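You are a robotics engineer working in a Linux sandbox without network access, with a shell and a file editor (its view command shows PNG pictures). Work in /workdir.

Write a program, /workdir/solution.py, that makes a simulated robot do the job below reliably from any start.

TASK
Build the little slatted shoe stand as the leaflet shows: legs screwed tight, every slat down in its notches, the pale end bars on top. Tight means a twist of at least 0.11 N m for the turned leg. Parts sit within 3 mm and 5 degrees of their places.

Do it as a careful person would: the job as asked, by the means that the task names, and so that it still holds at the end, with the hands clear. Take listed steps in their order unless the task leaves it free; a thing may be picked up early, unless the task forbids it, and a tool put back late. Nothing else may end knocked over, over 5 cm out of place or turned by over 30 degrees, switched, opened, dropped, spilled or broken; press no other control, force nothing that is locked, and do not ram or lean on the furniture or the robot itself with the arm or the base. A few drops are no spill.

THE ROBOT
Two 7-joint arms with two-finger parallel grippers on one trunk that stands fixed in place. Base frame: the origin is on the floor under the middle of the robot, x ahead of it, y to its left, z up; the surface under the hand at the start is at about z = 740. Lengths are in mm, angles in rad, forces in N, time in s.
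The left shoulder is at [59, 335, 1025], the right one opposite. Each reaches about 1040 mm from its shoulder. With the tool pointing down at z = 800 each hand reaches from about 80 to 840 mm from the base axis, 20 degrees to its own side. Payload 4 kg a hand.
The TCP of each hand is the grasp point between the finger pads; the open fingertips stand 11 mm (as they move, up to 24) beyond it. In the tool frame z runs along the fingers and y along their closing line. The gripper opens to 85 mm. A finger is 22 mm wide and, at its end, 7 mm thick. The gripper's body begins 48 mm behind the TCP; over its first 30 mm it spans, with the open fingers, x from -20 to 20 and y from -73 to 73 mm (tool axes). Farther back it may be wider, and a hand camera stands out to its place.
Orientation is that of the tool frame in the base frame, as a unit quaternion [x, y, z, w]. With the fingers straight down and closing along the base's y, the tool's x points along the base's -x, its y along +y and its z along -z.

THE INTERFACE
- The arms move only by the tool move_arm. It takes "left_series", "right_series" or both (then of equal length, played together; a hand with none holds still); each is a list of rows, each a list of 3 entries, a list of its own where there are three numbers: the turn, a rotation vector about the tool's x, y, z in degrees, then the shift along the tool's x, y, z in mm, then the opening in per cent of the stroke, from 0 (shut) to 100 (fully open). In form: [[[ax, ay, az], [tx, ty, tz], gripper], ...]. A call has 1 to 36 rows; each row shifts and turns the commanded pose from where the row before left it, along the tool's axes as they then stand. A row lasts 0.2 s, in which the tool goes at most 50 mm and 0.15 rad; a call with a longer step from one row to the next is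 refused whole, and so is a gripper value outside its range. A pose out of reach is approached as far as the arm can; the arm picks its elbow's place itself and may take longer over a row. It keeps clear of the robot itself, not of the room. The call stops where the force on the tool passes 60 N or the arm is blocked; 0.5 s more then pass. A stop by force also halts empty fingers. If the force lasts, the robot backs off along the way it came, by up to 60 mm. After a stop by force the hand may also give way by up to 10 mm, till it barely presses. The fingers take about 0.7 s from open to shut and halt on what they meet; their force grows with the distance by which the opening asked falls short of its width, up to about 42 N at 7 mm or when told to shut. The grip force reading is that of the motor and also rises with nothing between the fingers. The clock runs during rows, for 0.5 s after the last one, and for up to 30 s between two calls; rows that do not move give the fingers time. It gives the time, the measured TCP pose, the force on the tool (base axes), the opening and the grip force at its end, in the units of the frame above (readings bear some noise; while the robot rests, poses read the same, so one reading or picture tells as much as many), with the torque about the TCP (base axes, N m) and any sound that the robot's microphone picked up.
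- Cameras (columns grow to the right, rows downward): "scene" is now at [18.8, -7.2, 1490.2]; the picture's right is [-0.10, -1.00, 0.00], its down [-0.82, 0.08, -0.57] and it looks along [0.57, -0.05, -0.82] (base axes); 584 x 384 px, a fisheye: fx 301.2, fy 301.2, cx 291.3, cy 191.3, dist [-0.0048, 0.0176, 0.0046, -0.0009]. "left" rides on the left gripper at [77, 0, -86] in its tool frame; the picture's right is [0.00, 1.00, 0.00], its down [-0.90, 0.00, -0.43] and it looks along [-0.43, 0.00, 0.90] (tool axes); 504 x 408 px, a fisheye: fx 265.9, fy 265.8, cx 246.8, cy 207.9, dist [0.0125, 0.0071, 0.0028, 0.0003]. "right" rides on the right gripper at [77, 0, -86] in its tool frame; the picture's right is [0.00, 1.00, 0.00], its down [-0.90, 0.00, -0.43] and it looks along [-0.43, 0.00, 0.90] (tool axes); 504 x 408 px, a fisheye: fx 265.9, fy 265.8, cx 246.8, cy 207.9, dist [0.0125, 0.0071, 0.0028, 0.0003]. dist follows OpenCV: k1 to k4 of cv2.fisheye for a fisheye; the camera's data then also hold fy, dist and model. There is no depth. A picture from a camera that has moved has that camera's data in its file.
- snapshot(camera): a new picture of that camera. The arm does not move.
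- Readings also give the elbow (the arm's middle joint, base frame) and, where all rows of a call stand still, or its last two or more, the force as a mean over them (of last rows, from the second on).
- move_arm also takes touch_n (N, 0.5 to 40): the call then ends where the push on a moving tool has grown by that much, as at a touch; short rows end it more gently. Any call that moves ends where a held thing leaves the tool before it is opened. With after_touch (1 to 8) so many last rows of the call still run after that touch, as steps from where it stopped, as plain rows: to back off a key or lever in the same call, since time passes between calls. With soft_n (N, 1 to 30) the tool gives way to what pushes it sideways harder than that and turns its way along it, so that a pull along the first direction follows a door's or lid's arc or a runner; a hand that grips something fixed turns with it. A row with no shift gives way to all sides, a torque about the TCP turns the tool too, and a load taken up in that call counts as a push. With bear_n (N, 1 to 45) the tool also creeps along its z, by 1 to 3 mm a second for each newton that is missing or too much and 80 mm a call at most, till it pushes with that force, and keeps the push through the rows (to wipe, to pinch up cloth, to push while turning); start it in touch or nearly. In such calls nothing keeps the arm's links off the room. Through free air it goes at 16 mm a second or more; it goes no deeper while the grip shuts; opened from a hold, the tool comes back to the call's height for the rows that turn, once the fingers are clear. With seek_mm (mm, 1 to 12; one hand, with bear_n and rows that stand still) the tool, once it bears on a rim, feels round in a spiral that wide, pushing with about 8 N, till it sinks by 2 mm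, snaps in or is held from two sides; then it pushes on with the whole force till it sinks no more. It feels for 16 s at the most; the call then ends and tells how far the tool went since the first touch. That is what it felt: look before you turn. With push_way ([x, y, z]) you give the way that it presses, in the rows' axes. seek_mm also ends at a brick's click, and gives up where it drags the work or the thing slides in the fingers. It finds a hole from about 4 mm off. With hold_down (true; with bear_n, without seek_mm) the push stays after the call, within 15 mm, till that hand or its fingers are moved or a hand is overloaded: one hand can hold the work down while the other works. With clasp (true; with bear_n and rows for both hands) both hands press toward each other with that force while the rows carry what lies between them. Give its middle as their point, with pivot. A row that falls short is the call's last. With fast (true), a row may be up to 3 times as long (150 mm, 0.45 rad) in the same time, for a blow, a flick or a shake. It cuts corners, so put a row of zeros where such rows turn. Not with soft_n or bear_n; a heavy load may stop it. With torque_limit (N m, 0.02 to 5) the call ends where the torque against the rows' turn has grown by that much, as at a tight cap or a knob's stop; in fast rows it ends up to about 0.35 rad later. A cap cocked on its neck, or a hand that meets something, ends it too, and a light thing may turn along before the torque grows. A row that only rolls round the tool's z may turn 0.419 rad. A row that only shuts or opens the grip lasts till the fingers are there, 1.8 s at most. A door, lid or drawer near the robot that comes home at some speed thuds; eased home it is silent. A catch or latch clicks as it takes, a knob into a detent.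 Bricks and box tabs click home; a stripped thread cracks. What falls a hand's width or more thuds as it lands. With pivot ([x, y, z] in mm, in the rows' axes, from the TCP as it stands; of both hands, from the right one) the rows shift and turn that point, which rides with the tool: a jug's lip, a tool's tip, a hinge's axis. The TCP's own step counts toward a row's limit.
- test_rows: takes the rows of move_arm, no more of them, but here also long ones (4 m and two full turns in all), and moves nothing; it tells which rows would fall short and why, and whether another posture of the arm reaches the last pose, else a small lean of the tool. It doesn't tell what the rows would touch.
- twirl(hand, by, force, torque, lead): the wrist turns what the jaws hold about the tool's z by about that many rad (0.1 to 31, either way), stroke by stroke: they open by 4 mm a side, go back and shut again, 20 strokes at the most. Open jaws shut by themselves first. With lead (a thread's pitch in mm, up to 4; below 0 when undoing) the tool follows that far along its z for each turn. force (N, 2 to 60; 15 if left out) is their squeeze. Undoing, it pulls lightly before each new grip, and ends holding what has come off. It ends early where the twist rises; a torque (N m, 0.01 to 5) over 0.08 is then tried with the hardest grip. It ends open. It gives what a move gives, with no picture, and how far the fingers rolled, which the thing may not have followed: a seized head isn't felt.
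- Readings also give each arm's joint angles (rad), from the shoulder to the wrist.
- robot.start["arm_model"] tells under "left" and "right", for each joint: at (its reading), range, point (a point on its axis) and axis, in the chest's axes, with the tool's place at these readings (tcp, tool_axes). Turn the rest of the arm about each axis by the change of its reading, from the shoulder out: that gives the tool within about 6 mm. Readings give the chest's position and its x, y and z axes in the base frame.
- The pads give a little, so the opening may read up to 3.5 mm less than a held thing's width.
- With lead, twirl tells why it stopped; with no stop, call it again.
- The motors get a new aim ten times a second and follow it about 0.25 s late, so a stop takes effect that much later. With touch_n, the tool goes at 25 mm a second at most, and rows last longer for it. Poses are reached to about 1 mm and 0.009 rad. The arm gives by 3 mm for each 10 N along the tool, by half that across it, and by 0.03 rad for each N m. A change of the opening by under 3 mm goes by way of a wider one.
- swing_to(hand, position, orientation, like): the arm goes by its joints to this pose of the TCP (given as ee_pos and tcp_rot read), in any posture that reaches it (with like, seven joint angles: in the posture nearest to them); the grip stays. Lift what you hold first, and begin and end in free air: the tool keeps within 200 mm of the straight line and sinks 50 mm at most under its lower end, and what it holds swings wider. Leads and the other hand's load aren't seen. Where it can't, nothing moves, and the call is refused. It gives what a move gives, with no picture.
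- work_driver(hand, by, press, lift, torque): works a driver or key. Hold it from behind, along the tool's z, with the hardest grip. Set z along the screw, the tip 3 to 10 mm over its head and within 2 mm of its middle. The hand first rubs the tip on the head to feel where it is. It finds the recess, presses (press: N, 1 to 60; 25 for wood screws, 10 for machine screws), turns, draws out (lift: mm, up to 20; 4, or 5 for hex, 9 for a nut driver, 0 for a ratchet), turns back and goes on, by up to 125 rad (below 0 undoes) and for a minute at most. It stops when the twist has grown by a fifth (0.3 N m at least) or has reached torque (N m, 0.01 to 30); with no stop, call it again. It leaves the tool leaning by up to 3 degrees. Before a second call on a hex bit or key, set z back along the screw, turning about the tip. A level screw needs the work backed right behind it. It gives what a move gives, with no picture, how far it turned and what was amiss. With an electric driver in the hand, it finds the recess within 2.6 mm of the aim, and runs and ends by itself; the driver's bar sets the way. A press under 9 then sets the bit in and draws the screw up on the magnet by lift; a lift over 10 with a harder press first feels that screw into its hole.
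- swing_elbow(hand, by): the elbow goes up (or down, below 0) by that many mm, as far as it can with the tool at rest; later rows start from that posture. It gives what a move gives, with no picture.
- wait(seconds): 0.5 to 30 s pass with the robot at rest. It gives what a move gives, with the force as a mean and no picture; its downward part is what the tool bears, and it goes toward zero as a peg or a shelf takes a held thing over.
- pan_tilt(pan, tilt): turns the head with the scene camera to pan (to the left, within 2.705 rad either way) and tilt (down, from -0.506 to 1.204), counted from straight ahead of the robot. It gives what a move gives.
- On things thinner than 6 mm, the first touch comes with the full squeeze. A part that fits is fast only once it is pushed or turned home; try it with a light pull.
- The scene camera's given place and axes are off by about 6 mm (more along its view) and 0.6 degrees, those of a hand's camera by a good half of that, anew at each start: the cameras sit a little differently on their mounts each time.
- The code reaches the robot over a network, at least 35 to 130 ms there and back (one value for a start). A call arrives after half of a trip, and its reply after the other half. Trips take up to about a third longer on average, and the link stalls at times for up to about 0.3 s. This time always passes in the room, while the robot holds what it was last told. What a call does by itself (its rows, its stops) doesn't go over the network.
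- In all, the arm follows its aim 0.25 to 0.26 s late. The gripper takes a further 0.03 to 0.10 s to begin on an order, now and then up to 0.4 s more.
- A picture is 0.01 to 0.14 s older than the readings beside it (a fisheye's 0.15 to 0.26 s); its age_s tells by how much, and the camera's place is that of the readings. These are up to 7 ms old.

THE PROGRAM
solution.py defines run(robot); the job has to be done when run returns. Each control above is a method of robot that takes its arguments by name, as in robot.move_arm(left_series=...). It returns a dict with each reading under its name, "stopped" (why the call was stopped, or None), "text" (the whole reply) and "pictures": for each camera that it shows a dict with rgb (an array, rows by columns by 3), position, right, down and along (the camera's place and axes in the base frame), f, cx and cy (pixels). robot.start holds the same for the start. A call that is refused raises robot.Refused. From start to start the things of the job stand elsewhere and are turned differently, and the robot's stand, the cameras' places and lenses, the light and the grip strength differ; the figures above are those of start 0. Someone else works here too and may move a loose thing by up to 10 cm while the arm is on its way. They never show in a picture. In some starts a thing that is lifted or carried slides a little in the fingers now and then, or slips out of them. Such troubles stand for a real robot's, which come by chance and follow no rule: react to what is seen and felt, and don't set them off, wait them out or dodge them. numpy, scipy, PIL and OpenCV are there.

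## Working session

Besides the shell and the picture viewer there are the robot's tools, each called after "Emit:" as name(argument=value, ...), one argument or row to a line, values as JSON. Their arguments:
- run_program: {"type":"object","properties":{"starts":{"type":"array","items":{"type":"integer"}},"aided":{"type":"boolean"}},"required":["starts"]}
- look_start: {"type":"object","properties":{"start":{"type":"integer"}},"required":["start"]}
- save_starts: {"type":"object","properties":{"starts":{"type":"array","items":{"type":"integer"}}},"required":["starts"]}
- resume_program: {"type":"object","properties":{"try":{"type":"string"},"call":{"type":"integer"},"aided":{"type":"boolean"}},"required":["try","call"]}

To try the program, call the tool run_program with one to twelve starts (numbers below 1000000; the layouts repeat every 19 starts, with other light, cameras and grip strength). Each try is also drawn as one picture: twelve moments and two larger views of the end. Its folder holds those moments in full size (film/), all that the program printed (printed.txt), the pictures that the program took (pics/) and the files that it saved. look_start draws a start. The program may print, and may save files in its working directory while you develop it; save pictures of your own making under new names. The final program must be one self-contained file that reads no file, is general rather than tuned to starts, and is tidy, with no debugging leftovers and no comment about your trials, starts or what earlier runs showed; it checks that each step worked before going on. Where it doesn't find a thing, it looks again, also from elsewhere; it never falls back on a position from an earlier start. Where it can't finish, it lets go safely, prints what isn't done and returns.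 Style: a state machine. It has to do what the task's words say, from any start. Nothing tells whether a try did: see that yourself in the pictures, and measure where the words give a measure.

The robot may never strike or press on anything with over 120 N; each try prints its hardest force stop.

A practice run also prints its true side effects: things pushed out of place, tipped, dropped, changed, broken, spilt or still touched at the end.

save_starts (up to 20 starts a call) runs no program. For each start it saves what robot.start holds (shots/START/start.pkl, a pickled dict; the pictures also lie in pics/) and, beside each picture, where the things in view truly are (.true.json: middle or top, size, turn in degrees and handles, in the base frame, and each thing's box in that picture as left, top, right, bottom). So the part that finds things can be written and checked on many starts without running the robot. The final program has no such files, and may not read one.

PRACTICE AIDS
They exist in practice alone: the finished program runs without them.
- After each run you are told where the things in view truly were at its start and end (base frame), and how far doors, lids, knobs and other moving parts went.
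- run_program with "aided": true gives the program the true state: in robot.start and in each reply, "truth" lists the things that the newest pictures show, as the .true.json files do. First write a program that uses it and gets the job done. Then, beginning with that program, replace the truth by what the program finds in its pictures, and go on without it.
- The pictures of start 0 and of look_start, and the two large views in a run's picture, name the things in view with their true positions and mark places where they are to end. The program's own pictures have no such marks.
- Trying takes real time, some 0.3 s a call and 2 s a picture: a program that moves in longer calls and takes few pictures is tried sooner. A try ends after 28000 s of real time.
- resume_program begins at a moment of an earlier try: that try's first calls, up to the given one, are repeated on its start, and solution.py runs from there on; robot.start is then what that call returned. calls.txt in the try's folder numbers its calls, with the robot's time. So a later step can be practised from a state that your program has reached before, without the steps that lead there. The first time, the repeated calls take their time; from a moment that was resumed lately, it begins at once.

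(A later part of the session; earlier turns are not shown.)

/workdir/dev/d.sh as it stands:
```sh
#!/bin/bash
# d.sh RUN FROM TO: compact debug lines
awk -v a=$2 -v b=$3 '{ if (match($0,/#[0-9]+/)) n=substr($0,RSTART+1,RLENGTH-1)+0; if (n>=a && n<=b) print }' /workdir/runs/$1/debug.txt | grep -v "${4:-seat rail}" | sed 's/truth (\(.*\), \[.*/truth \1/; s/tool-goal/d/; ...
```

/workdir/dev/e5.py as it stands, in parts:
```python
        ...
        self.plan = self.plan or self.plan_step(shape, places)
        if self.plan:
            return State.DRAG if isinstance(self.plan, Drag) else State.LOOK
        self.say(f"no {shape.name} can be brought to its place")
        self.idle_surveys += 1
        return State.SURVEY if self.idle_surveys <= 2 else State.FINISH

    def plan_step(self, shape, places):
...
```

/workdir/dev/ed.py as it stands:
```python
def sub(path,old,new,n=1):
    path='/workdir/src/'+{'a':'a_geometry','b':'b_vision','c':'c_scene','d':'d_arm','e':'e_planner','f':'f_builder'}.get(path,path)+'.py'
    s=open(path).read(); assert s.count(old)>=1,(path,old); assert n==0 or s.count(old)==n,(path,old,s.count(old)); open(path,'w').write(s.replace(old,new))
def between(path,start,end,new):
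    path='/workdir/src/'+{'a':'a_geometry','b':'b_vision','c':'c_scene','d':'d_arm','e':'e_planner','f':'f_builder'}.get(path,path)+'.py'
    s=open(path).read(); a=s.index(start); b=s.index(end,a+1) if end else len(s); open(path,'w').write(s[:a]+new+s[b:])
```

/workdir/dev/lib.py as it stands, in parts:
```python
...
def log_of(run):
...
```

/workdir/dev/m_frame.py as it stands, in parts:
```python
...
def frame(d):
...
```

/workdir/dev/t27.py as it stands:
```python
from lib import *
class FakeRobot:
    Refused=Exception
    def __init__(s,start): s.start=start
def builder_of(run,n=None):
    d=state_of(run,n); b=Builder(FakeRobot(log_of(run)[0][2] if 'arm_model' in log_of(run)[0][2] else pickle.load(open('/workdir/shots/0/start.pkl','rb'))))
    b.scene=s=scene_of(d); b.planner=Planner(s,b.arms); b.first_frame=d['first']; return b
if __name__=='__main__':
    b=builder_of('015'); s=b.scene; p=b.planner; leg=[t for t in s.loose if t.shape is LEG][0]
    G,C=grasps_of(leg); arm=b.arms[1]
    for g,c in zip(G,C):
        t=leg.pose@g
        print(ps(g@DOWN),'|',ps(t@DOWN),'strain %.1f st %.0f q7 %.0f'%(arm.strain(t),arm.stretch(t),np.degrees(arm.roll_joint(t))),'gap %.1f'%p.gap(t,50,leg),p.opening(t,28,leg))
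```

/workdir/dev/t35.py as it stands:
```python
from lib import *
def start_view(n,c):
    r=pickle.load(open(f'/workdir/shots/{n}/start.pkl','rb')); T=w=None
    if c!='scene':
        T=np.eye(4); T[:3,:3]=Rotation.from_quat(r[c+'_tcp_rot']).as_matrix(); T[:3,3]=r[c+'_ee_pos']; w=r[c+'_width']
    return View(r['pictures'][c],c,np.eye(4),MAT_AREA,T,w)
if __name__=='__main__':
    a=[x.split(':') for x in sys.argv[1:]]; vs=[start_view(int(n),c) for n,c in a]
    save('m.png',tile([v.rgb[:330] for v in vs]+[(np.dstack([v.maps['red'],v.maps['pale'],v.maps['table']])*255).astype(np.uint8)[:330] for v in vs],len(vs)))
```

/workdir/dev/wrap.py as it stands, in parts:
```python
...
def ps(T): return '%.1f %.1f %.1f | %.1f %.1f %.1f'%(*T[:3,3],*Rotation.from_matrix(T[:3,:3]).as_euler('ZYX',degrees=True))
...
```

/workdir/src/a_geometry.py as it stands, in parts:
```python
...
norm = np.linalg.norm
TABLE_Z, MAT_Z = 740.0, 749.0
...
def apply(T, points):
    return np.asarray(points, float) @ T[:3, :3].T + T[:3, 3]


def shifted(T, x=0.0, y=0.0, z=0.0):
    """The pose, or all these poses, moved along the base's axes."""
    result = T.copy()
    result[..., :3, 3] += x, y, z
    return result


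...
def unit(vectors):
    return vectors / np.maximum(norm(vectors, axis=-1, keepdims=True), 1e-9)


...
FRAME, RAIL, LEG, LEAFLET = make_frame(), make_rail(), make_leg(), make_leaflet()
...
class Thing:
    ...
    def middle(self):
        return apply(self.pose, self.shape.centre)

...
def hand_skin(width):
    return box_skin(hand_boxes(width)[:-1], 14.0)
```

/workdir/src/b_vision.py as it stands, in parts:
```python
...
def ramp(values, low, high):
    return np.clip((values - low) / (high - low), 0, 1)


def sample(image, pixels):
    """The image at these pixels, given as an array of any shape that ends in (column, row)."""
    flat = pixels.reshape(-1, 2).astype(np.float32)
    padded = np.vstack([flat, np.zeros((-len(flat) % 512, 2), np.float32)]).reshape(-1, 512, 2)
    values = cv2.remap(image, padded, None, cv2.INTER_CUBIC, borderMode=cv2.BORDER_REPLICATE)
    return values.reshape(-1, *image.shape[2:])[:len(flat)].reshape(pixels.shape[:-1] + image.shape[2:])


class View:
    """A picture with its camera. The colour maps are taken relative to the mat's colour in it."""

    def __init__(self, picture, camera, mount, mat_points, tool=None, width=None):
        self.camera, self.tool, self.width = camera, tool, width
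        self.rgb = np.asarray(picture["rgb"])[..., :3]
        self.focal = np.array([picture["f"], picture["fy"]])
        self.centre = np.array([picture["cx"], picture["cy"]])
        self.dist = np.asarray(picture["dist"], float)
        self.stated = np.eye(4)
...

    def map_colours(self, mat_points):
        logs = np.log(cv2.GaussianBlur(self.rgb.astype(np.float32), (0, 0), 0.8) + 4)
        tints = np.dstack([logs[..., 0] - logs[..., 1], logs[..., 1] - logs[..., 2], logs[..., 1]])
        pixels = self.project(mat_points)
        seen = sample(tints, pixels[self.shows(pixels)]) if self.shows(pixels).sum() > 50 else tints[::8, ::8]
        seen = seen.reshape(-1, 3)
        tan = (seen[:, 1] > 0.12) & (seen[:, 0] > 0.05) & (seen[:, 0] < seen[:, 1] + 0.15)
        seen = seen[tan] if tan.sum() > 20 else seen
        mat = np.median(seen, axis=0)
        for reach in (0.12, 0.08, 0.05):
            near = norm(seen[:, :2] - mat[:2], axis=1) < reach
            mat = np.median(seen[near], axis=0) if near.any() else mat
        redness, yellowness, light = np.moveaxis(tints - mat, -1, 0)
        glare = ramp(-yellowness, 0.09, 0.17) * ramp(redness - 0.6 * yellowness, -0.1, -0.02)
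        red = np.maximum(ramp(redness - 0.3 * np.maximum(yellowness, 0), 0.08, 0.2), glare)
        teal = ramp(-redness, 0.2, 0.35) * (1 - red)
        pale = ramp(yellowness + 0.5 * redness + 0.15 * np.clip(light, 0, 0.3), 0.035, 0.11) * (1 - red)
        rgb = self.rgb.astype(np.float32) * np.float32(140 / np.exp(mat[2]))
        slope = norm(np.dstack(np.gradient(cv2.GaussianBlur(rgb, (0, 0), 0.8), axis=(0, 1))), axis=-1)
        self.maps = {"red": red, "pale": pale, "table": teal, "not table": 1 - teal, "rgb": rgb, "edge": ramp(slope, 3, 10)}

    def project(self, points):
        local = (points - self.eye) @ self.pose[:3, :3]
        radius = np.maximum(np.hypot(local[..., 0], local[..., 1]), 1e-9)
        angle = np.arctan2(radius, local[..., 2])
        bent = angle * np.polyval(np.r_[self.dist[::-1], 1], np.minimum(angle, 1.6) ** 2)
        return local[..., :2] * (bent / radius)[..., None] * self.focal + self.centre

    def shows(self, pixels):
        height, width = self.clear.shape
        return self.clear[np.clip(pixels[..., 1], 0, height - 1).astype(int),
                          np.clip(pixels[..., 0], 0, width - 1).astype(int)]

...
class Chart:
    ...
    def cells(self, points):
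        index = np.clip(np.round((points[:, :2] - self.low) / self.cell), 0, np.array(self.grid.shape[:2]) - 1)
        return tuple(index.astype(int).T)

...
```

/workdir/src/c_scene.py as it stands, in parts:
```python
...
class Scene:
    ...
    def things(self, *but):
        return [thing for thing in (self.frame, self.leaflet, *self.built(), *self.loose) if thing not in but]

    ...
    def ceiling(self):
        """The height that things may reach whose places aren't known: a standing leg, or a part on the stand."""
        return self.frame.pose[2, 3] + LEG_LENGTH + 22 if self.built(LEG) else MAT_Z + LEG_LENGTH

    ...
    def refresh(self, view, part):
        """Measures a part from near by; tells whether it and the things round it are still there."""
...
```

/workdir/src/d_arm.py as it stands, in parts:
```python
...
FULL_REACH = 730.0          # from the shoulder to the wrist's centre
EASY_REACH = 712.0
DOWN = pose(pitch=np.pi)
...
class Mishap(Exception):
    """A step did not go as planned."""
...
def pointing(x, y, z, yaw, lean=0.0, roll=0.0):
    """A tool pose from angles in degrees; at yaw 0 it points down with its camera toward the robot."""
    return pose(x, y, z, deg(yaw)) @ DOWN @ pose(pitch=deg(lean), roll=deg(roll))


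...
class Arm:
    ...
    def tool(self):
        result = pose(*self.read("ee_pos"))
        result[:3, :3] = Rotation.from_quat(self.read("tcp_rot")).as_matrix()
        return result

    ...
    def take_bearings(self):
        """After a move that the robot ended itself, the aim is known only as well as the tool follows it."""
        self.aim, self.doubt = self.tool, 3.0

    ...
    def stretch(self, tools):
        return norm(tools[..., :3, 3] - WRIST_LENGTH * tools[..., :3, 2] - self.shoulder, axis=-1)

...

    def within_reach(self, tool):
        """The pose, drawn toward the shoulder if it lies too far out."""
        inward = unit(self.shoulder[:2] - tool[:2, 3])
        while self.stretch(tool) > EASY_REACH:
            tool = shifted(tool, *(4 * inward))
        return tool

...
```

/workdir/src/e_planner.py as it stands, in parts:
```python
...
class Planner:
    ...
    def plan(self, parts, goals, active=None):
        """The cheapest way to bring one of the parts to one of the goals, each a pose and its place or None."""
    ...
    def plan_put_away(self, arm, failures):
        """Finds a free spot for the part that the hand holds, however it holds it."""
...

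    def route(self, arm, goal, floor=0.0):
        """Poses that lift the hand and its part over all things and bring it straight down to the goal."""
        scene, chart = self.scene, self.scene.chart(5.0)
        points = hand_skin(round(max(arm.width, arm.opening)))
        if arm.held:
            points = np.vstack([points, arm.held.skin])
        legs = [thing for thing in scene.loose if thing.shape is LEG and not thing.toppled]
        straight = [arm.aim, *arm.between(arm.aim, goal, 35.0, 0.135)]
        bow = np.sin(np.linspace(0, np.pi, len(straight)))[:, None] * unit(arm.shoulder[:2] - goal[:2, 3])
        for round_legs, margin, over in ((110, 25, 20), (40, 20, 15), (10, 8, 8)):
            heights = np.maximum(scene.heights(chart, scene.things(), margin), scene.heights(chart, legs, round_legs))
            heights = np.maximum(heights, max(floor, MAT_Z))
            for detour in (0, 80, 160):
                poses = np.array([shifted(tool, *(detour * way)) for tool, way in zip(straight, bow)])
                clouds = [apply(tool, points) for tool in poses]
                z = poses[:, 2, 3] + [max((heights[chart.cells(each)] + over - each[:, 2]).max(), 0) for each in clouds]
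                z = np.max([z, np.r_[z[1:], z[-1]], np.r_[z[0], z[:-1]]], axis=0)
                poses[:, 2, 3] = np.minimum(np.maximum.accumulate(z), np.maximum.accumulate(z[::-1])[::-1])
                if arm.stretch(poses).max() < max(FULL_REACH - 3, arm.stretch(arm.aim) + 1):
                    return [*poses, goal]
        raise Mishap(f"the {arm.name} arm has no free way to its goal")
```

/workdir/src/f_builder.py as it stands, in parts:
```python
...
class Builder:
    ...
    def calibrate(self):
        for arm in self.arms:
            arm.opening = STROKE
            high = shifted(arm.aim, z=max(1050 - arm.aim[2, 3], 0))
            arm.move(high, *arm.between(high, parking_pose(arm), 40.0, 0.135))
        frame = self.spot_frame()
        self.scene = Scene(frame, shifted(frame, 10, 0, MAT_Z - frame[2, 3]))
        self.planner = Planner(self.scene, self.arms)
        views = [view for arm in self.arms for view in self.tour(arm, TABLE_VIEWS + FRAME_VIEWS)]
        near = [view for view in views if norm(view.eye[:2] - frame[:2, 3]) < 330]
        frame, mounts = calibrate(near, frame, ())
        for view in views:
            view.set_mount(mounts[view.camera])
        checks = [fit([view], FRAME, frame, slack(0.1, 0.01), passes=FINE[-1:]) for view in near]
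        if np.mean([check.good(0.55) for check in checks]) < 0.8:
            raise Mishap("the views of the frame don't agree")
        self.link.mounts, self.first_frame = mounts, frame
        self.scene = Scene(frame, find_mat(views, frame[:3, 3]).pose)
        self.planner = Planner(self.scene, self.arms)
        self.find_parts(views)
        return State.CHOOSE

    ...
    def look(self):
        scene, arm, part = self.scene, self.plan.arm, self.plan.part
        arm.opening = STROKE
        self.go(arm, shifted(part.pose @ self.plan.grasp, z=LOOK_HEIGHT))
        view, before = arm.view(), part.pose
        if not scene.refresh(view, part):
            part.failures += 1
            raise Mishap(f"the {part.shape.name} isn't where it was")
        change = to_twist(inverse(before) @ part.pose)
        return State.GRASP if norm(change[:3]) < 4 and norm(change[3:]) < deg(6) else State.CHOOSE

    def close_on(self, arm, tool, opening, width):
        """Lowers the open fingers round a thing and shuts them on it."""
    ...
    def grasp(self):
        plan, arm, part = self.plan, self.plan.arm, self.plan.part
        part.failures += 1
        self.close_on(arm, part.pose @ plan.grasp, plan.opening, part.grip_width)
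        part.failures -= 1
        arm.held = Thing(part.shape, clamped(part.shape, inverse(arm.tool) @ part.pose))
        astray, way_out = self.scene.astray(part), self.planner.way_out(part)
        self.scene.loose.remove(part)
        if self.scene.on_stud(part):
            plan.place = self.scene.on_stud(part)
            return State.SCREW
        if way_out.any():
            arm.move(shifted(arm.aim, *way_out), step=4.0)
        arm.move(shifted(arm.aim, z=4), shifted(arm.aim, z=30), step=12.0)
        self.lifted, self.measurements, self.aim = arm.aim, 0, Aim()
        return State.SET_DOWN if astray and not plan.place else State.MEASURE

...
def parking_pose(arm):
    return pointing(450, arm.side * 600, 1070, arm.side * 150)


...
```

```bash
cd /workdir/dev; export OMP_NUM_THREADS=1; python - <<'E'
from ed import *
between('b','    def map_colours(self, mat_points):','        glare = ','''    def map_colours(self, mat_points):
        smooth = cv2.GaussianBlur(self.rgb.astype(np.float32), (0, 0), 0.8)
        pixels = self.project(mat_points)
        seen = sample(smooth, pixels[self.shows(pixels)]) if self.shows(pixels).sum() > 50 else smooth[::8, ::8]
        mat = mat_tints(tints(seen.reshape(-1, 3), TAN))
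        redness, yellowness, light = np.moveaxis(tints(smooth, mat) - mat, -1, 0)
''')
sub('b','''class View:
''','''TAN = (0.2, 0.36)       # about the mat's redness and yellowness


def tints(rgb, mat):
    """Redness, yellowness and light. A channel at the end of its range is taken to be as like the mat's as it can."""
    red, green, blue = np.moveaxis(np.log(np.maximum(rgb, 0) + 4), -1, 0)
    full = np.moveaxis(ramp(rgb, 244, 250), -1, 0)
    green = green + full[1] * (1 - full[2]) * np.maximum(blue + mat[1] - green, 0)
    red = red + full[0] * (1 - full[2]) * np.maximum(green + mat[0] - red, 0)
    return np.stack([red - green, green - blue, green], -1).astype(np.float32)


def mat_tints(seen):
    """The commonest tan among these tints."""
    tan = (seen[:, 1] > 0.12) & (seen[:, 0] > 0.05) & (seen[:, 0] < seen[:, 1] + 0.15)
    seen = seen[tan] if tan.sum() > 20 else seen
    mat = np.median(seen, axis=0)
    for reach in (0.12, 0.08, 0.05):
        near = norm(seen[:, :2] - mat[:2], axis=1) < reach
        mat = np.median(seen[near], axis=0) if near.any() else mat
    return mat


class View:
''')
E
python t35.py 130:right 24:right 79:right 140:left
python - <<'E'
from t27 import *
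b=builder_of('018_start17'); log=log_of('018_start17'); last={}
for n,kw,r in log[:318]: last.update(r)
b.link.readings.update(last); arm=b.arms[0]; arm.take_bearings(); print(ps(arm.aim@DOWN),arm.stretch(arm.aim),b.scene.ceiling(),arm.shoulder)
for z in range(0,300,30): print(z,arm.stretch(shifted(arm.aim,z=z)),end=' | ')
x,y=b.scene.frame.middle[:2]; g=pointing(x-170,y-400,1000,-200); print(arm.stretch(g),arm.stretch(parking_pose(arm)))
E
```

```text
630.9 -442.4 850.3 | -169.8 -17.7 -15.9 704.1963371959453 967.957199968806 [  61.63 -335.18 1024.8 ]
0 704.1963371959453 | 30 709.4597182818698 | 60 715.9425273085784 | 90 723.6119906091933 | 120 732.4308318863999 | 150 742.358090170915 | 180 753.3499482887172 | 210 765.360539308774 | 240 778.3427045173753 | 270 792.2486833184557 | 492.1661702179474 588.8737725725472
```

View /workdir/view/m.png

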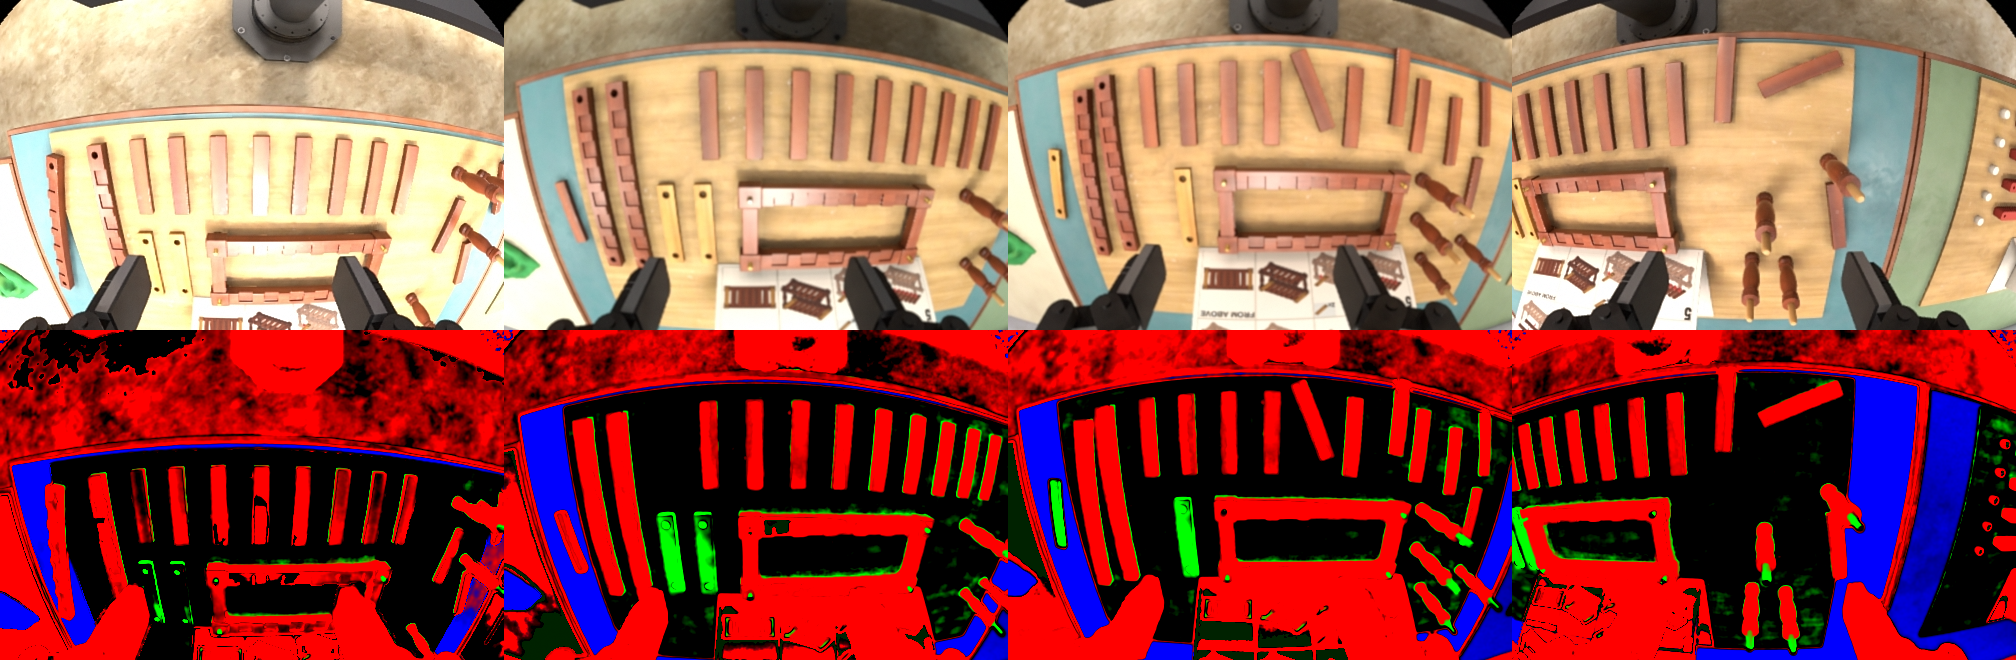

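```bash
cd /workdir/dev; export OMP_NUM_THREADS=1; python - <<'E'
from ed import *
between('b','TAN = (0.2, 0.36)','def mat_tints','''TAN = (0.2, 0.36, 9.0)      # about the mat's redness and yellowness, and more than its light


def tints(rgb, mat):
    """Redness, yellowness and light. Channels at the end of their range are guessed with the help of the mat's."""
    red, green, blue = np.moveaxis(np.log(np.maximum(rgb, 0) + 4), -1, 0)
    full = np.moveaxis(ramp(rgb, 244, 250), -1, 0) * (1 - ramp(blue + mat[1] - mat[2], 0.12, 0.2))
    green = green + full[1] * np.maximum(blue + mat[1] - green, 0)
    red = red + full[0] * np.abs(green + mat[0] - red)
    return np.stack([red - green, green - blue, green], -1).astype(np.float32)


''')
sub('b','red = np.maximum(ramp(redness - 0.3 * np.maximum(yellowness, 0), 0.08, 0.2), glare)','red = np.minimum(ramp(redness - 0.3 * np.maximum(yellowness, 0), 0.08, 0.2) + glare, 1)')
E
python t35.py 130:right 24:right 129:left 119:right
```

```text
(no output)
```

View /workdir/view/m.png

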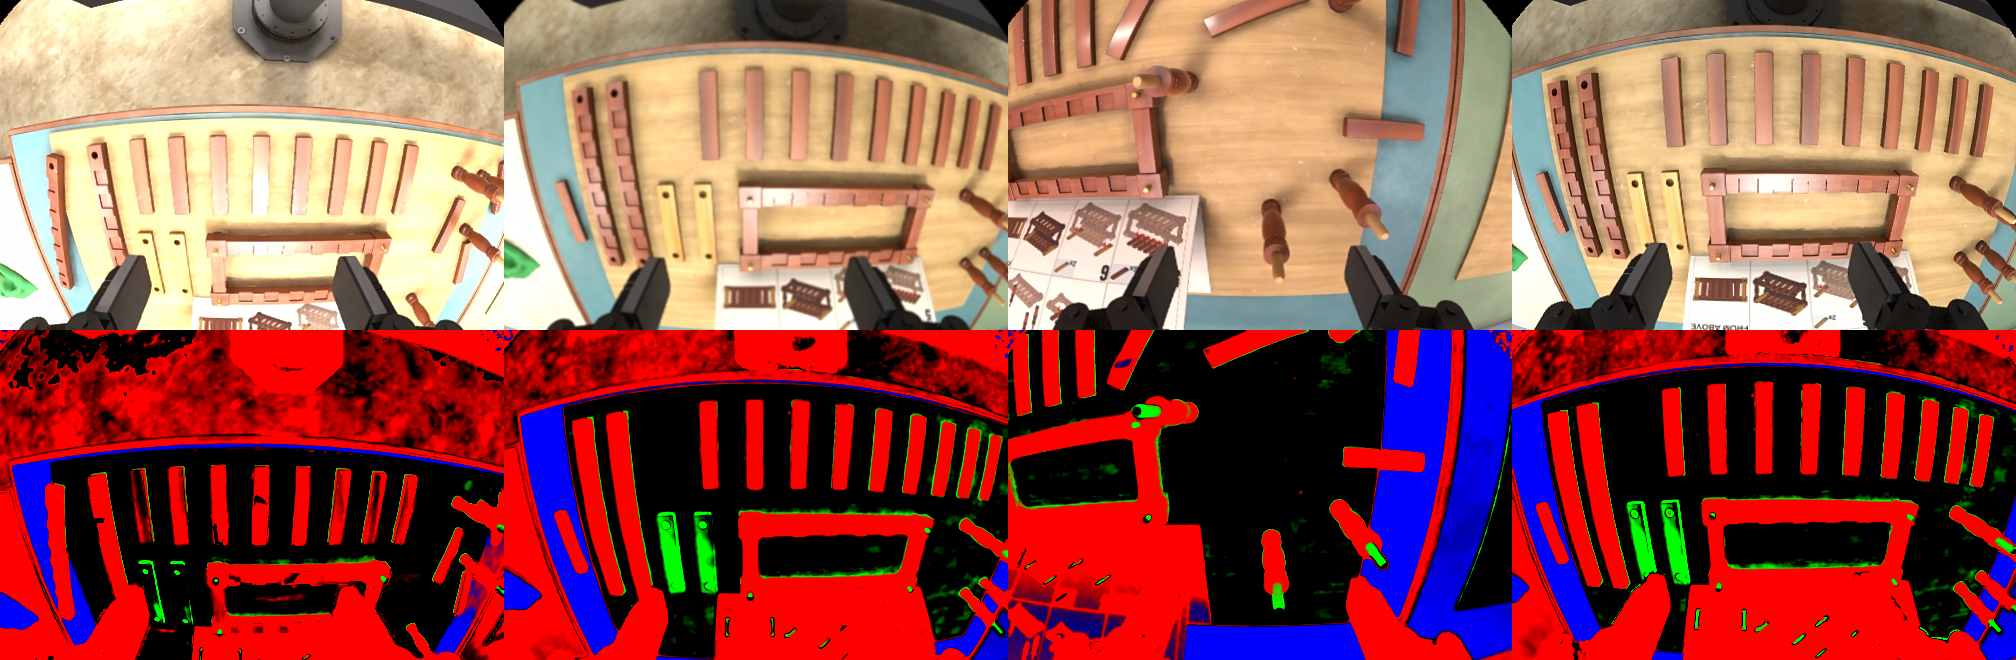

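```bash
cd /workdir/dev; export OMP_NUM_THREADS=1; python - <<'E'
from ed import *
sub('b','TAN = (0.2, 0.36, 9.0)      # about the mat\'s redness and yellowness, and more than its light','TAN = (0.2, 0.36, 5.7)      # about the mat\'s redness and yellowness, and the most light that it takes')
sub('d','''    def within_reach(self, tool):
        """The pose, drawn toward the shoulder if it lies too far out."""
        inward = unit(self.shoulder[:2] - tool[:2, 3])
        while self.stretch(tool) > EASY_REACH:
''','''    def within_reach(self, tool, reach=EASY_REACH):
        """The pose, drawn toward the shoulder if it lies too far out."""
        inward = unit(self.shoulder[:2] - tool[:2, 3])
        while self.stretch(tool) > reach:
''')
between('e','    def route(self',None,'''    def ways(self, arm, goal, floor):
        """Ways on which the hand and its part clear all things, the roomiest first, each with its margin."""
        scene, chart = self.scene, self.scene.chart(5.0)
        points = hand_skin(round(max(arm.width, arm.opening)))
        if arm.held:
            points = np.vstack([points, arm.held.skin])
        legs = [thing for thing in scene.loose if thing.shape is LEG and not thing.toppled]
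        straight = [arm.aim, *arm.between(arm.aim, goal, 35.0, 0.135)]
        bow = np.sin(np.linspace(0, np.pi, len(straight)))[:, None] * unit(arm.shoulder[:2] - goal[:2, 3])
        for round_legs, margin, over in ((110, 25, 20), (40, 20, 15), (10, 8, 8)):
            heights = np.maximum(scene.heights(chart, scene.things(), margin), scene.heights(chart, legs, round_legs))
            heights = np.maximum(heights, max(floor, MAT_Z))
            for detour in (0, 80, 160):
                poses = np.array([shifted(tool, *(detour * way)) for tool, way in zip(straight, bow)])
                clouds = [apply(tool, points) for tool in poses]
                z = poses[:, 2, 3] + [max((heights[chart.cells(each)] + over - each[:, 2]).max(), 0) for each in clouds]
                z = np.max([z, np.r_[z[1:], z[-1]], np.r_[z[0], z[:-1]]], axis=0)
                poses[:, 2, 3] = np.minimum(np.maximum.accumulate(z), np.maximum.accumulate(z[::-1])[::-1])
                yield poses, margin

    def route(self, arm, goal, floor=0.0):
        """Poses that lift the hand over all things and bring it straight down to the goal, as far as it reaches."""
        reach, too_far = max(FULL_REACH - 3, arm.stretch(arm.aim) + 1, arm.stretch(goal) + 1), []
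        for poses, margin in self.ways(arm, goal, floor):
            if arm.stretch(poses).max() < reach:
                return [*poses, goal]
            too_far.append((arm.stretch(poses).max() - reach - margin / 2, poses))
        excess, poses = min(too_far, key=lambda way: way[0])
        if excess > 0 and not floor:
            raise Mishap(f"the {arm.name} arm has no free way to its goal")
        poses = [*arm.between(arm.aim, poses[0], 20.0, 0.1), *poses[1:], *arm.between(poses[-1], goal, 20.0, 0.1)]
        return [arm.within_reach(tool, reach) for tool in poses]
''')
sub('f','''        if not scene.refresh(view, part):
            part.failures += 1
''','''        if not scene.refresh(view, part):
''')
sub('f','''        part.failures += 1
        self.close_on(arm, part.pose @ plan.grasp, plan.opening, part.grip_width)
        part.failures -= 1
''','''        self.close_on(arm, part.pose @ plan.grasp, plan.opening, part.grip_width)
''')
sub('f','''        for arm in self.arms:
            if arm.held:
                self.plan = self.planner.plan_put_away(arm, self.plan.part.failures + 1)
''','''        if self.plan:
            self.plan.part.failures += 1
        for arm in self.arms:
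            if arm.held:
                self.plan = self.planner.plan_put_away(arm, self.plan.part.failures)
''')
E
python - <<'E'
from t27 import *
b=builder_of('018_start17'); log=log_of('018_start17'); last={}
for n,kw,r in log[:318]: last.update(r)
b.link.readings.update(last); arm=b.arms[0]; arm.take_bearings()
x,y=b.scene.frame.middle[:2]; g=pointing(x-170,y-400,1000,-200)
for p in b.planner.route(arm,g,968): print(ps(p@DOWN),'%.0f'%arm.stretch(p))
E
python s.py 018_start27 '>>|!' ; python s.py 018_start25 '>>|!'; python s.py 018_start18 '>>|!'; grep -E "^>>" ../runs/018_start27/debug.txt | grep -v "is in" | cut -c1-100
```

```text
630.9 -442.4 868.5 | -169.8 -17.7 -15.9 707
630.9 -442.4 886.7 | -169.8 -17.7 -15.9 711
630.9 -442.4 904.9 | -169.8 -17.7 -15.9 715
630.9 -442.4 923.2 | -169.8 -17.7 -15.9 719
630.9 -442.4 941.4 | -169.8 -17.7 -15.9 724
627.0 -441.7 959.6 | -169.8 -17.7 -15.9 725
619.1 -440.2 977.8 | -169.8 -17.7 -15.9 723
615.2 -439.4 996.0 | -169.8 -17.7 -15.9 726
607.3 -438.0 1014.2 | -169.8 -17.7 -15.9 725
606.8 -430.7 1014.2 | -174.4 -15.2 -13.5 708
582.7 -419.1 1012.3 | -178.9 -12.7 -11.2 669
558.6 -407.4 1010.2 | 176.6 -10.2 -8.9 631
534.5 -395.8 1008.0 | 172.3 -7.7 -6.7 593
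510.5 -384.1 1005.8 | 168.1 -5.1 -4.4 558
486.4 -372.5 1003.5 | 164.0 -2.6 -2.2 524
462.3 -360.8 1001.2 | 160.0 -0.0 0.0 493
462.3 -360.8 1000.0 | 160.0 -0.0 0.0 492
27 #49 l lower slat 5 o-12 l-0 >>grasp: the fingers met something o
27 #152 l lower slat 5 o-12 l-0 M.99(-0.3,-0.2,1.3,0) >>insert: the slat slipped out of th
27 #187 l lower slat 5 o-12 l-0 M.75(-0.6,0.5,0.1,0) !0.6 3.3 1.9 V.87(0.7,0.9,0.5|0.0,-1.2,-0.1) >>drawing the frame by [-28.  12.] m >>drawing the frame by [-12.   4.] m
27 #233 r end bar>spot o0 l-0 M.80(0.0,-0.4,-0.0,0) >>a end bar is set down to be taken 
27 #282 l end bar>spot o-0 l-0 M.80(0.3,0.3,1.0,-0) >>a end bar is set down to be taken 
27 #296 l leg>spot o0 l-0 M.81(0.4,-0.1,1.2,1) >>a leg is set down to be taken anew
27 #310 r leg 3 o0 l-0 M.80(-0.2,0.2,-3.3,-2) M.87(-0.9,-0.1,-1.4,0) M.90(0.4,-0.2,0.0,0) M.89(-0.3,-0.3,0.4,-0) 9.5 >>screw: leg 3 doesn't come tight
27 #414 r leg>spot o17 l90 >>a leg is set down to be taken anew
27 #427 l leg>spot o0 l-0 M.71(0.1,-0.2,0.3,-0) >>a leg is set down to be taken anew
27 #462 l leg 2 o0 l-0 M.83(-0.0,0.2,-0.1,-0) >>insert: the leg has slid too far i >>a leg is set down to be taken anew
27 #479 l leg 2 o-0 l-0 M.92(-0.3,-0.2,0.6,0) 15.4 15.1 15.4 15.6 M.91(-0.4,-0.1,0.1,0) >>insert: the leg has slid too far i >>a leg is set down to be taken anew
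27 #537 r leg>spot o16 l-55 M.90(0.2,1.6,-0.3,-0) >>a leg is set down to be taken anew
27 #645 l upper slat 6 o12 l-0 M.99(0.4,0.1,0.0,0) 14.6 12.5 !-0.8 M.99(-0.1,-0.3,-2.9,-0) 4.8 2.5 V.81(-0.1,0.3,-1.7|-0.1,-1.0,0.1)
27 #714 r slat>spot o-12 l0 M.94(0.4,1.3,-0.3,0) >>a slat is set down to be taken ane
27 #764 l end bar 2 o-0 l-0 M.90(0.2,0.2,0.2,-0) 2.7 V.98(-0.4,-1.3,1.7|-0.2,0.7,-0.0) >>the shoe stand is built
25 #69 l lower slat 4 o12 l-0 >>grasp: the fingers shut at 0 mm, n
25 #174 r end bar>spot o0 l-0 M.89(1.0,0.5,0.5,0) >>a end bar is set down to be taken 
25 #188 l leg 4 o0 l-0 M.89(-0.1,0.2,0.0,-0) 14.8 14.4 M.89(-1.1,-0.7,1.0,1) 15.7 15.6 15.8 15.7 M.89(-1.5,-0.1,0.6,1) >>insert: the leg has slid too far i >>a leg is set down to be taken anew
25 #261 l leg>spot o0 l-0 M.93(-0.2,0.1,0.0,-0) >>a leg is set down to be taken anew
25 #349 r rail 1 o0 l-0 >>grasp: the rail slipped out of the
25 #382 r rail 1 o0 l-0 M.81(0.2,0.7,0.1,0) M.81(0.1,0.5,0.1,0) M.80(0.4,0.9,-3.0,-1) 3.8 4.8 !4.8 V.93(-0.8,1.3,0.3|-0.0,0.1,-0.1)
25 #554 l end bar 2 o-0 l-0 M.91(0.2,-0.3,0.2,-0) 2.5 V.95(-0.3,-0.3,0.9|0.2,0.0,0.2) >>the shoe stand is built
18 #85 l lower slat 3 o12 l-0 >>grasp: the fingers shut at 0 mm, n
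18 #172 r end bar>spot o0 l-0 M.75(-0.2,-0.3,0.1,-0) >>a end bar is set down to be taken 
18 #206 l leg>spot o0 l-0 M.95(0.7,2.8,-4.2,0) >>a leg is set down to be taken anew
18 #265 l leg>spot o0 l-0 M.89(0.8,-0.3,1.3,-0) >>a leg is set down to be taken anew
18 #304 r rail 1 o0 l-0 M.82(-0.1,-0.6,0.2,0) M.80(-0.1,-0.6,-0.1,0) M.84(0.2,-0.8,0.0,0) M.79(-0.3,-0.5,-5.8,0) 35.7 !3.4 V.87(0.7,0.2,-0.2|0.4,0.3,-0.2)
18 #480 l end bar 2 o-0 l-0 M.95(-0.1,0.5,0.4,-0) 2.8 V.96(-0.5,0.3,1.5|-0.1,-0.2,0.2) >>the shoe stand is built
>> #49 loose: 11 x slat, 4 x leg, 2 x rail, 2 x end bar
>> #55 grasp: the fingers met something on the way down
>> #80 loose: 11 x slat, 4 x leg, 2 x rail, 2 x end bar
>> #162 insert: the slat slipped out of the left hand
>> #187 loose: 7 x slat, 4 x leg, 2 x rail, 2 x end bar
>> #210 drawing the frame by [-28.  12.] mm
>> #222 drawing the frame by [-12.   4.] mm
>> #246 a end bar is set down to be taken anew
>> #295 a end bar is set down to be taken anew
>> #309 a leg is set down to be taken anew
>> #348 screw: leg 3 doesn't come tight
>> #414 loose: 6 x slat, 3 x leg, 2 x rail, 2 x end bar
>> #426 a leg is set down to be taken anew
>> #441 a leg is set down to be taken anew
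>> #473 insert: the leg has slid too far in the fingers
>> #478 a leg is set down to be taken anew
>> #512 insert: the leg has slid too far in the fingers
>> #517 a leg is set down to be taken anew
>> #551 a leg is set down to be taken anew
>> #728 a slat is set down to be taken anew
>> #793 the shoe stand is built
```

```bash
cd /workdir/dev; ./d.sh 018_start27 310 349 | cut -c1-230; echo; ./d.sh 018_start27 462 512 | grep -v "^==" 
```

```text
 #310 fit leg 0.82 n78 441.4 113.4 750.6 | -0 0 0.1 moved 0.49 0.26 1.60 | 0.12 0.02 0.00
 #310 fit leg 0.81 n78 441 113.2 749 | -0 -0 0 moved -0.44 -0.15 0.00 | 0.01 -0.01 0.00
== #310 t=679 real=702 choose 
== #310 t=679 real=703 look right leg -> leg 3 part 441 113.2 749 | -0 -0 0 grasp 0 0 122 | -150 -0 0 open 50
 #313 fit leg 0.90 n82 441 112.7 749 | 0 0 0.1 moved -0.04 -0.48 -0.04 | 0.05 0.05 -0.00
 #313 fit leg 0.89 n82 441 112.7 749 | 0 0 0 moved 0.07 -0.07 -0.00 | 0.00 0.00 0.00
== #313 t=690 real=708 grasp 
 #316 feel False d [ 1.87 -0.86 1.4 ] rot [-0.14 0.08 0.09] F [-0.2 0.4 0.5] T [ 0.01 -0.02 0.03] z 872.4 stretch 610 q7 -25/-30
== #318 t=699 real=714 measure 
 #319 measure 0.80 1.8 -1.9 -127.1 | -180 -1.3 1.4 change -0.18 0.25 -3.31 | 1.35 -1.57 0.05 mid [439.1 109.87 854.64] truth [441, 112, 858], 149
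== #319 t=699 real=715 insert 
 #321 as_before 0.85 1.8 -1.9 -127.1 | -180 -1.3 1.4 change 0.82 -0.12 3.16 | -0.17 1.28 0.00 mid [ 665.71 -212.43 891.15] truth [669, -212, 895], 114
== #321 t=703 real=719 measure 
 #323 measure 0.87 2.7 -1.8 -128.5 | -180 -0.9 1.3 change -0.94 -0.15 -1.38 | -0.07 0.48 0.00 mid [438.97 110.01 853.55] truth [441, 112, 858], 149
== #323 t=707 real=723 insert 
 #325 as_before 0.88 2.7 -1.8 -128.5 | -180 -0.9 1.3 change 1.41 -0.23 4.46 | -0.20 0.85 0.00 mid [ 666.75 -211.64 891.63] truth [670, -211, 897], 114
== #325 t=712 real=728 measure 
 #327 measure 0.90 2.3 -1.7 -128.5 | -180 -0.8 1.2 change 0.44 -0.16 0.00 | -0.11 0.09 0.00 mid [440.18 110.12 852.96] truth [442, 112, 858], 149
== #327 t=716 real=732 insert 
 #329 as_before 0.82 2.3 -1.7 -128.5 | 180 -0.8 1.2 change 1.17 -0.20 4.25 | -0.19 0.68 -0.00 mid [ 666.13 -211.67 890.76] truth [669, -211, 896], 114
== #329 t=721 real=736 measure 
 #331 measure 0.89 2.6 -1.4 -128.1 | 180 -0.9 1.2 change -0.31 -0.28 0.36 | -0.04 -0.14 0.00 mid [439.46 109.23 853.42] truth [442, 111, 858], 148
== #331 t=725 real=740 insert 
 #333 fit frame 0.89 n239 618.7 -55 786.9 | 85 0 -0 moved -0.53 1.02 -0.00 | -0.00 0.00 -0.19
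 #336 feel True d [ 0.59 -0.2 12.52] rot [0.23 0.02 0.13] F [-0.4 0.6 0. ] T [0.01 0.04 0. ] z 924.7 stretch 656 q7 -16/-27
== #336 t=736 real=748 screw 
 #337 twirl fingers rolled: 2.793 / strokes: 2 / stopped: the grip shut on nothing
 #338 twirl fingers rolled: 0 / strokes: 0 / stopped: the jaws are shut, and hold nothing
 #339 twirl fingers rolled: 0 / strokes: 0 / stopped: the jaws are shut, and hold nothing
 #340 twirl fingers rolled: 0 / strokes: 0 / stopped: the jaws are shut, and hold nothing
 #341 twirl fingers rolled: 0 / strokes: 0 / stopped: the jaws are shut, and hold nothing
 #342 twirl fingers rolled: 0 / strokes: 0 / stopped: the jaws are shut, and hold nothing
 #343 twirl fingers rolled: 0 / strokes: 0 / stopped: the jaws are shut, and hold nothing
 #344 twirl fingers rolled: 0 / strokes: 0 / stopped: the jaws are shut, and hold nothing
 #345 twirl fingers rolled: 0 / strokes: 0 / stopped: the jaws are shut, and hold nothing
>> #348 screw: leg 3 doesn't come tight
== #348 t=778 real=775 recover 
== #348 t=778 real=775 survey 

 #462 fit frame 0.87 n279 617.8 -54.2 786.9 | 84.3 0 -0 moved 1.18 0.95 0.00 | -0.00 -0.00 -0.59
 #462 fit leg 0.88 n80 662.5 -209.5 788.8 | 84.3 0 -0.2 moved -0.03 0.06 -0.25 | -0.17 -0.02 0.00
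 seat leg 3 True -0.03 0.06 -0.25 | -0.17 -0.02 0.00
>> #462 leg 3 is in
 #465 fit leg 0.85 n80 540.7 393.1 748.6 | -0 -0.1 0.1 moved 0.01 0.12 -0.41 | 0.11 -0.13 -0.00
 #465 fit leg 0.86 n80 540.7 392.9 749 | -0 -0 0 moved -0.05 -0.12 0.00 | 0.00 -0.01 -0.00
 #468 feel False d [3.23 0.26 0.6 ] rot [-0.62 0.54 -0.27] F [-0.7 0.4 0.4] T [-0.03 0. 0.03] z 871.6 stretch 510 q7 -13/-33
 #471 measure 0.83 4.1 -2.9 -123 | 180 0.3 1.4 change -0.02 0.19 -0.14 | 0.79 -0.20 -0.03 mid [540.28 392.11 859.06] truth [597, 334, 756], 175
 #473 as_before 0.83 4.1 -2.9 -123 | 180 0.3 1.4 change 0.78 -0.26 0.57 | 0.06 -0.23 -0.00 mid [576.72 100.29 891.37] truth [628, 45, 789], 84
 #473 fit frame 0.80 n320 618.2 -54 786.9 | 84.3 0 -0 moved 0.26 -0.35 0.00 | 0.00 0.00 0.03
>> #473 insert: the leg has slid too far in the fingers
 #475 feel True d [4.45 0.26 5.87] rot [-0.29 -0.1 -0.33] F [ 0.2 -1.1 -0.4] T [-0.03 0.02 0.01] z 871.9 stretch 550 q7 -91/-118
>> #478 a leg is set down to be taken anew
 #479 fit leg 0.86 n80 571.1 173.4 748.3 | 90 -0.1 0.1 moved 0.34 -5.12 -0.74 | 0.14 -0.14 0.00
 #479 fit leg 0.86 n80 571.2 173.5 749 | 90 -0 0 moved 0.06 -0.17 -0.00 | 0.01 -0.00 0.00
 #481 fit leg 0.85 n80 572.1 173.5 747.9 | 0 0 -0.1 moved 0.89 -0.01 -1.07 | -0.13 -0.00 0.00
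 #481 fit leg 0.85 n80 571.8 173.4 749 | 0 -0 -0 moved -0.35 -0.06 -0.00 | -0.01 -0.01 0.00
 #484 feel False d [ 3.94 -0.51 0.1 ] rot [ 0.13 -0.07 -0.38] F [-0.3 -0.5 0.1] T [0. 0.03 0. ] z 871.1 stretch 563 q7 117/122
 #487 measure 0.92 -3.6 2.5 -121.8 | 0 0.1 1.4 change -0.27 -0.20 0.56 | 1.22 0.07 0.04 mid [572.99 172.48 859.14] truth [628, 45, 789], 84
 #489 as_before 0.87 -3.6 2.5 -121.8 | 0 0.1 1.4 change 0.18 0.34 0.19 | 0.07 0.03 -0.00 mid [577.5 99.99 890.25] truth [628, 45, 789], 84
 #489 fit frame 0.82 n227 618.2 -54.1 786.9 | 84.2 0 -0 moved -0.12 -0.05 0.00 | -0.00 -0.00 -0.10
 #492 feel True d [ 3.25 -0.05 18.42] rot [ 0.14 -0.12 -0.26] F [ 0.1 -0.6 0. ] T [ 0.02 0.02 -0.03] z 924.1 stretch 609 q7 117/121
 #494 as_before 0.86 -3.6 2.5 -121.8 | 0 0.1 1.4 change -0.04 -0.01 0.19 | -0.03 0.02 0.00 mid [577.48 99.81 889.24] truth [628, 45, 789], 84
 #494 fit frame 0.80 n216 618.3 -54.4 786.9 | 84.2 0 -0 moved -0.28 -0.07 -0.00 | 0.00 -0.00 0.00
 #497 feel True d [ 2.12 0.25 18.12] rot [ 0.14 -0.12 -0.26] F [ 0. 0.4 -0.4] T [-0.01 0.02 0.04] z 923.8 stretch 608 q7 117/121
 #499 as_before 0.86 -3.6 2.5 -121.8 | 0 0.1 1.4 change -0.27 0.03 -0.04 | -0.09 0.10 -0.00 mid [576.68 99.61 890.24] truth [628, 45, 789], 84
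 #499 fit frame 0.84 n232 618.1 -54.3 786.9 | 84.2 0 -0 moved 0.06 0.20 0.00 | -0.00 -0.00 0.00
 #502 feel True d [ 1.41 0.26 18.42] rot [ 0.14 -0.12 -0.26] F [0.1 0.8 0. ] T [-0.02 0.04 -0.01] z 924.1 stretch 607 q7 117/121
 #504 as_before 0.86 -3.6 2.5 -121.8 | 0 0.1 1.4 change -0.36 -0.22 0.35 | -0.11 0.20 -0.00 mid [576.28 99.71 888.64] truth [628, 45, 789], 84
 #504 fit frame 0.80 n215 618.2 -54.5 786.9 | 84.2 0 -0 moved -0.19 -0.15 0.00 | -0.00 -0.00 0.01
 #507 feel True d [ 1.31 0.08 18.62] rot [ 0.14 -0.12 -0.24] F [ 0.2 -0.1 0. ] T [-0.05 0. 0. ] z 924.3 stretch 608 q7 117/121
 #510 measure 0.91 -3.9 2.4 -121.8 | 0 0.3 1.2 change -0.36 -0.12 0.07 | -0.12 0.15 0.00 mid [571.14 172.14 857.7 ] truth [628, 45, 789], 84
 #512 as_before 0.85 -3.9 2.4 -121.8 | -0 0.3 1.2 change 0.38 -0.27 0.03 | -0.03 0.02 -0.00 mid [576.15 99.91 889.01] truth [628, 45, 789], 84
 #512 fit frame 0.82 n218 618.5 -54.6 786.9 | 84.2 0 -0 moved -0.03 -0.27 0.00 | -0.00 -0.00 -0.02
>> #512 insert: the leg has slid too far in the fingers
```

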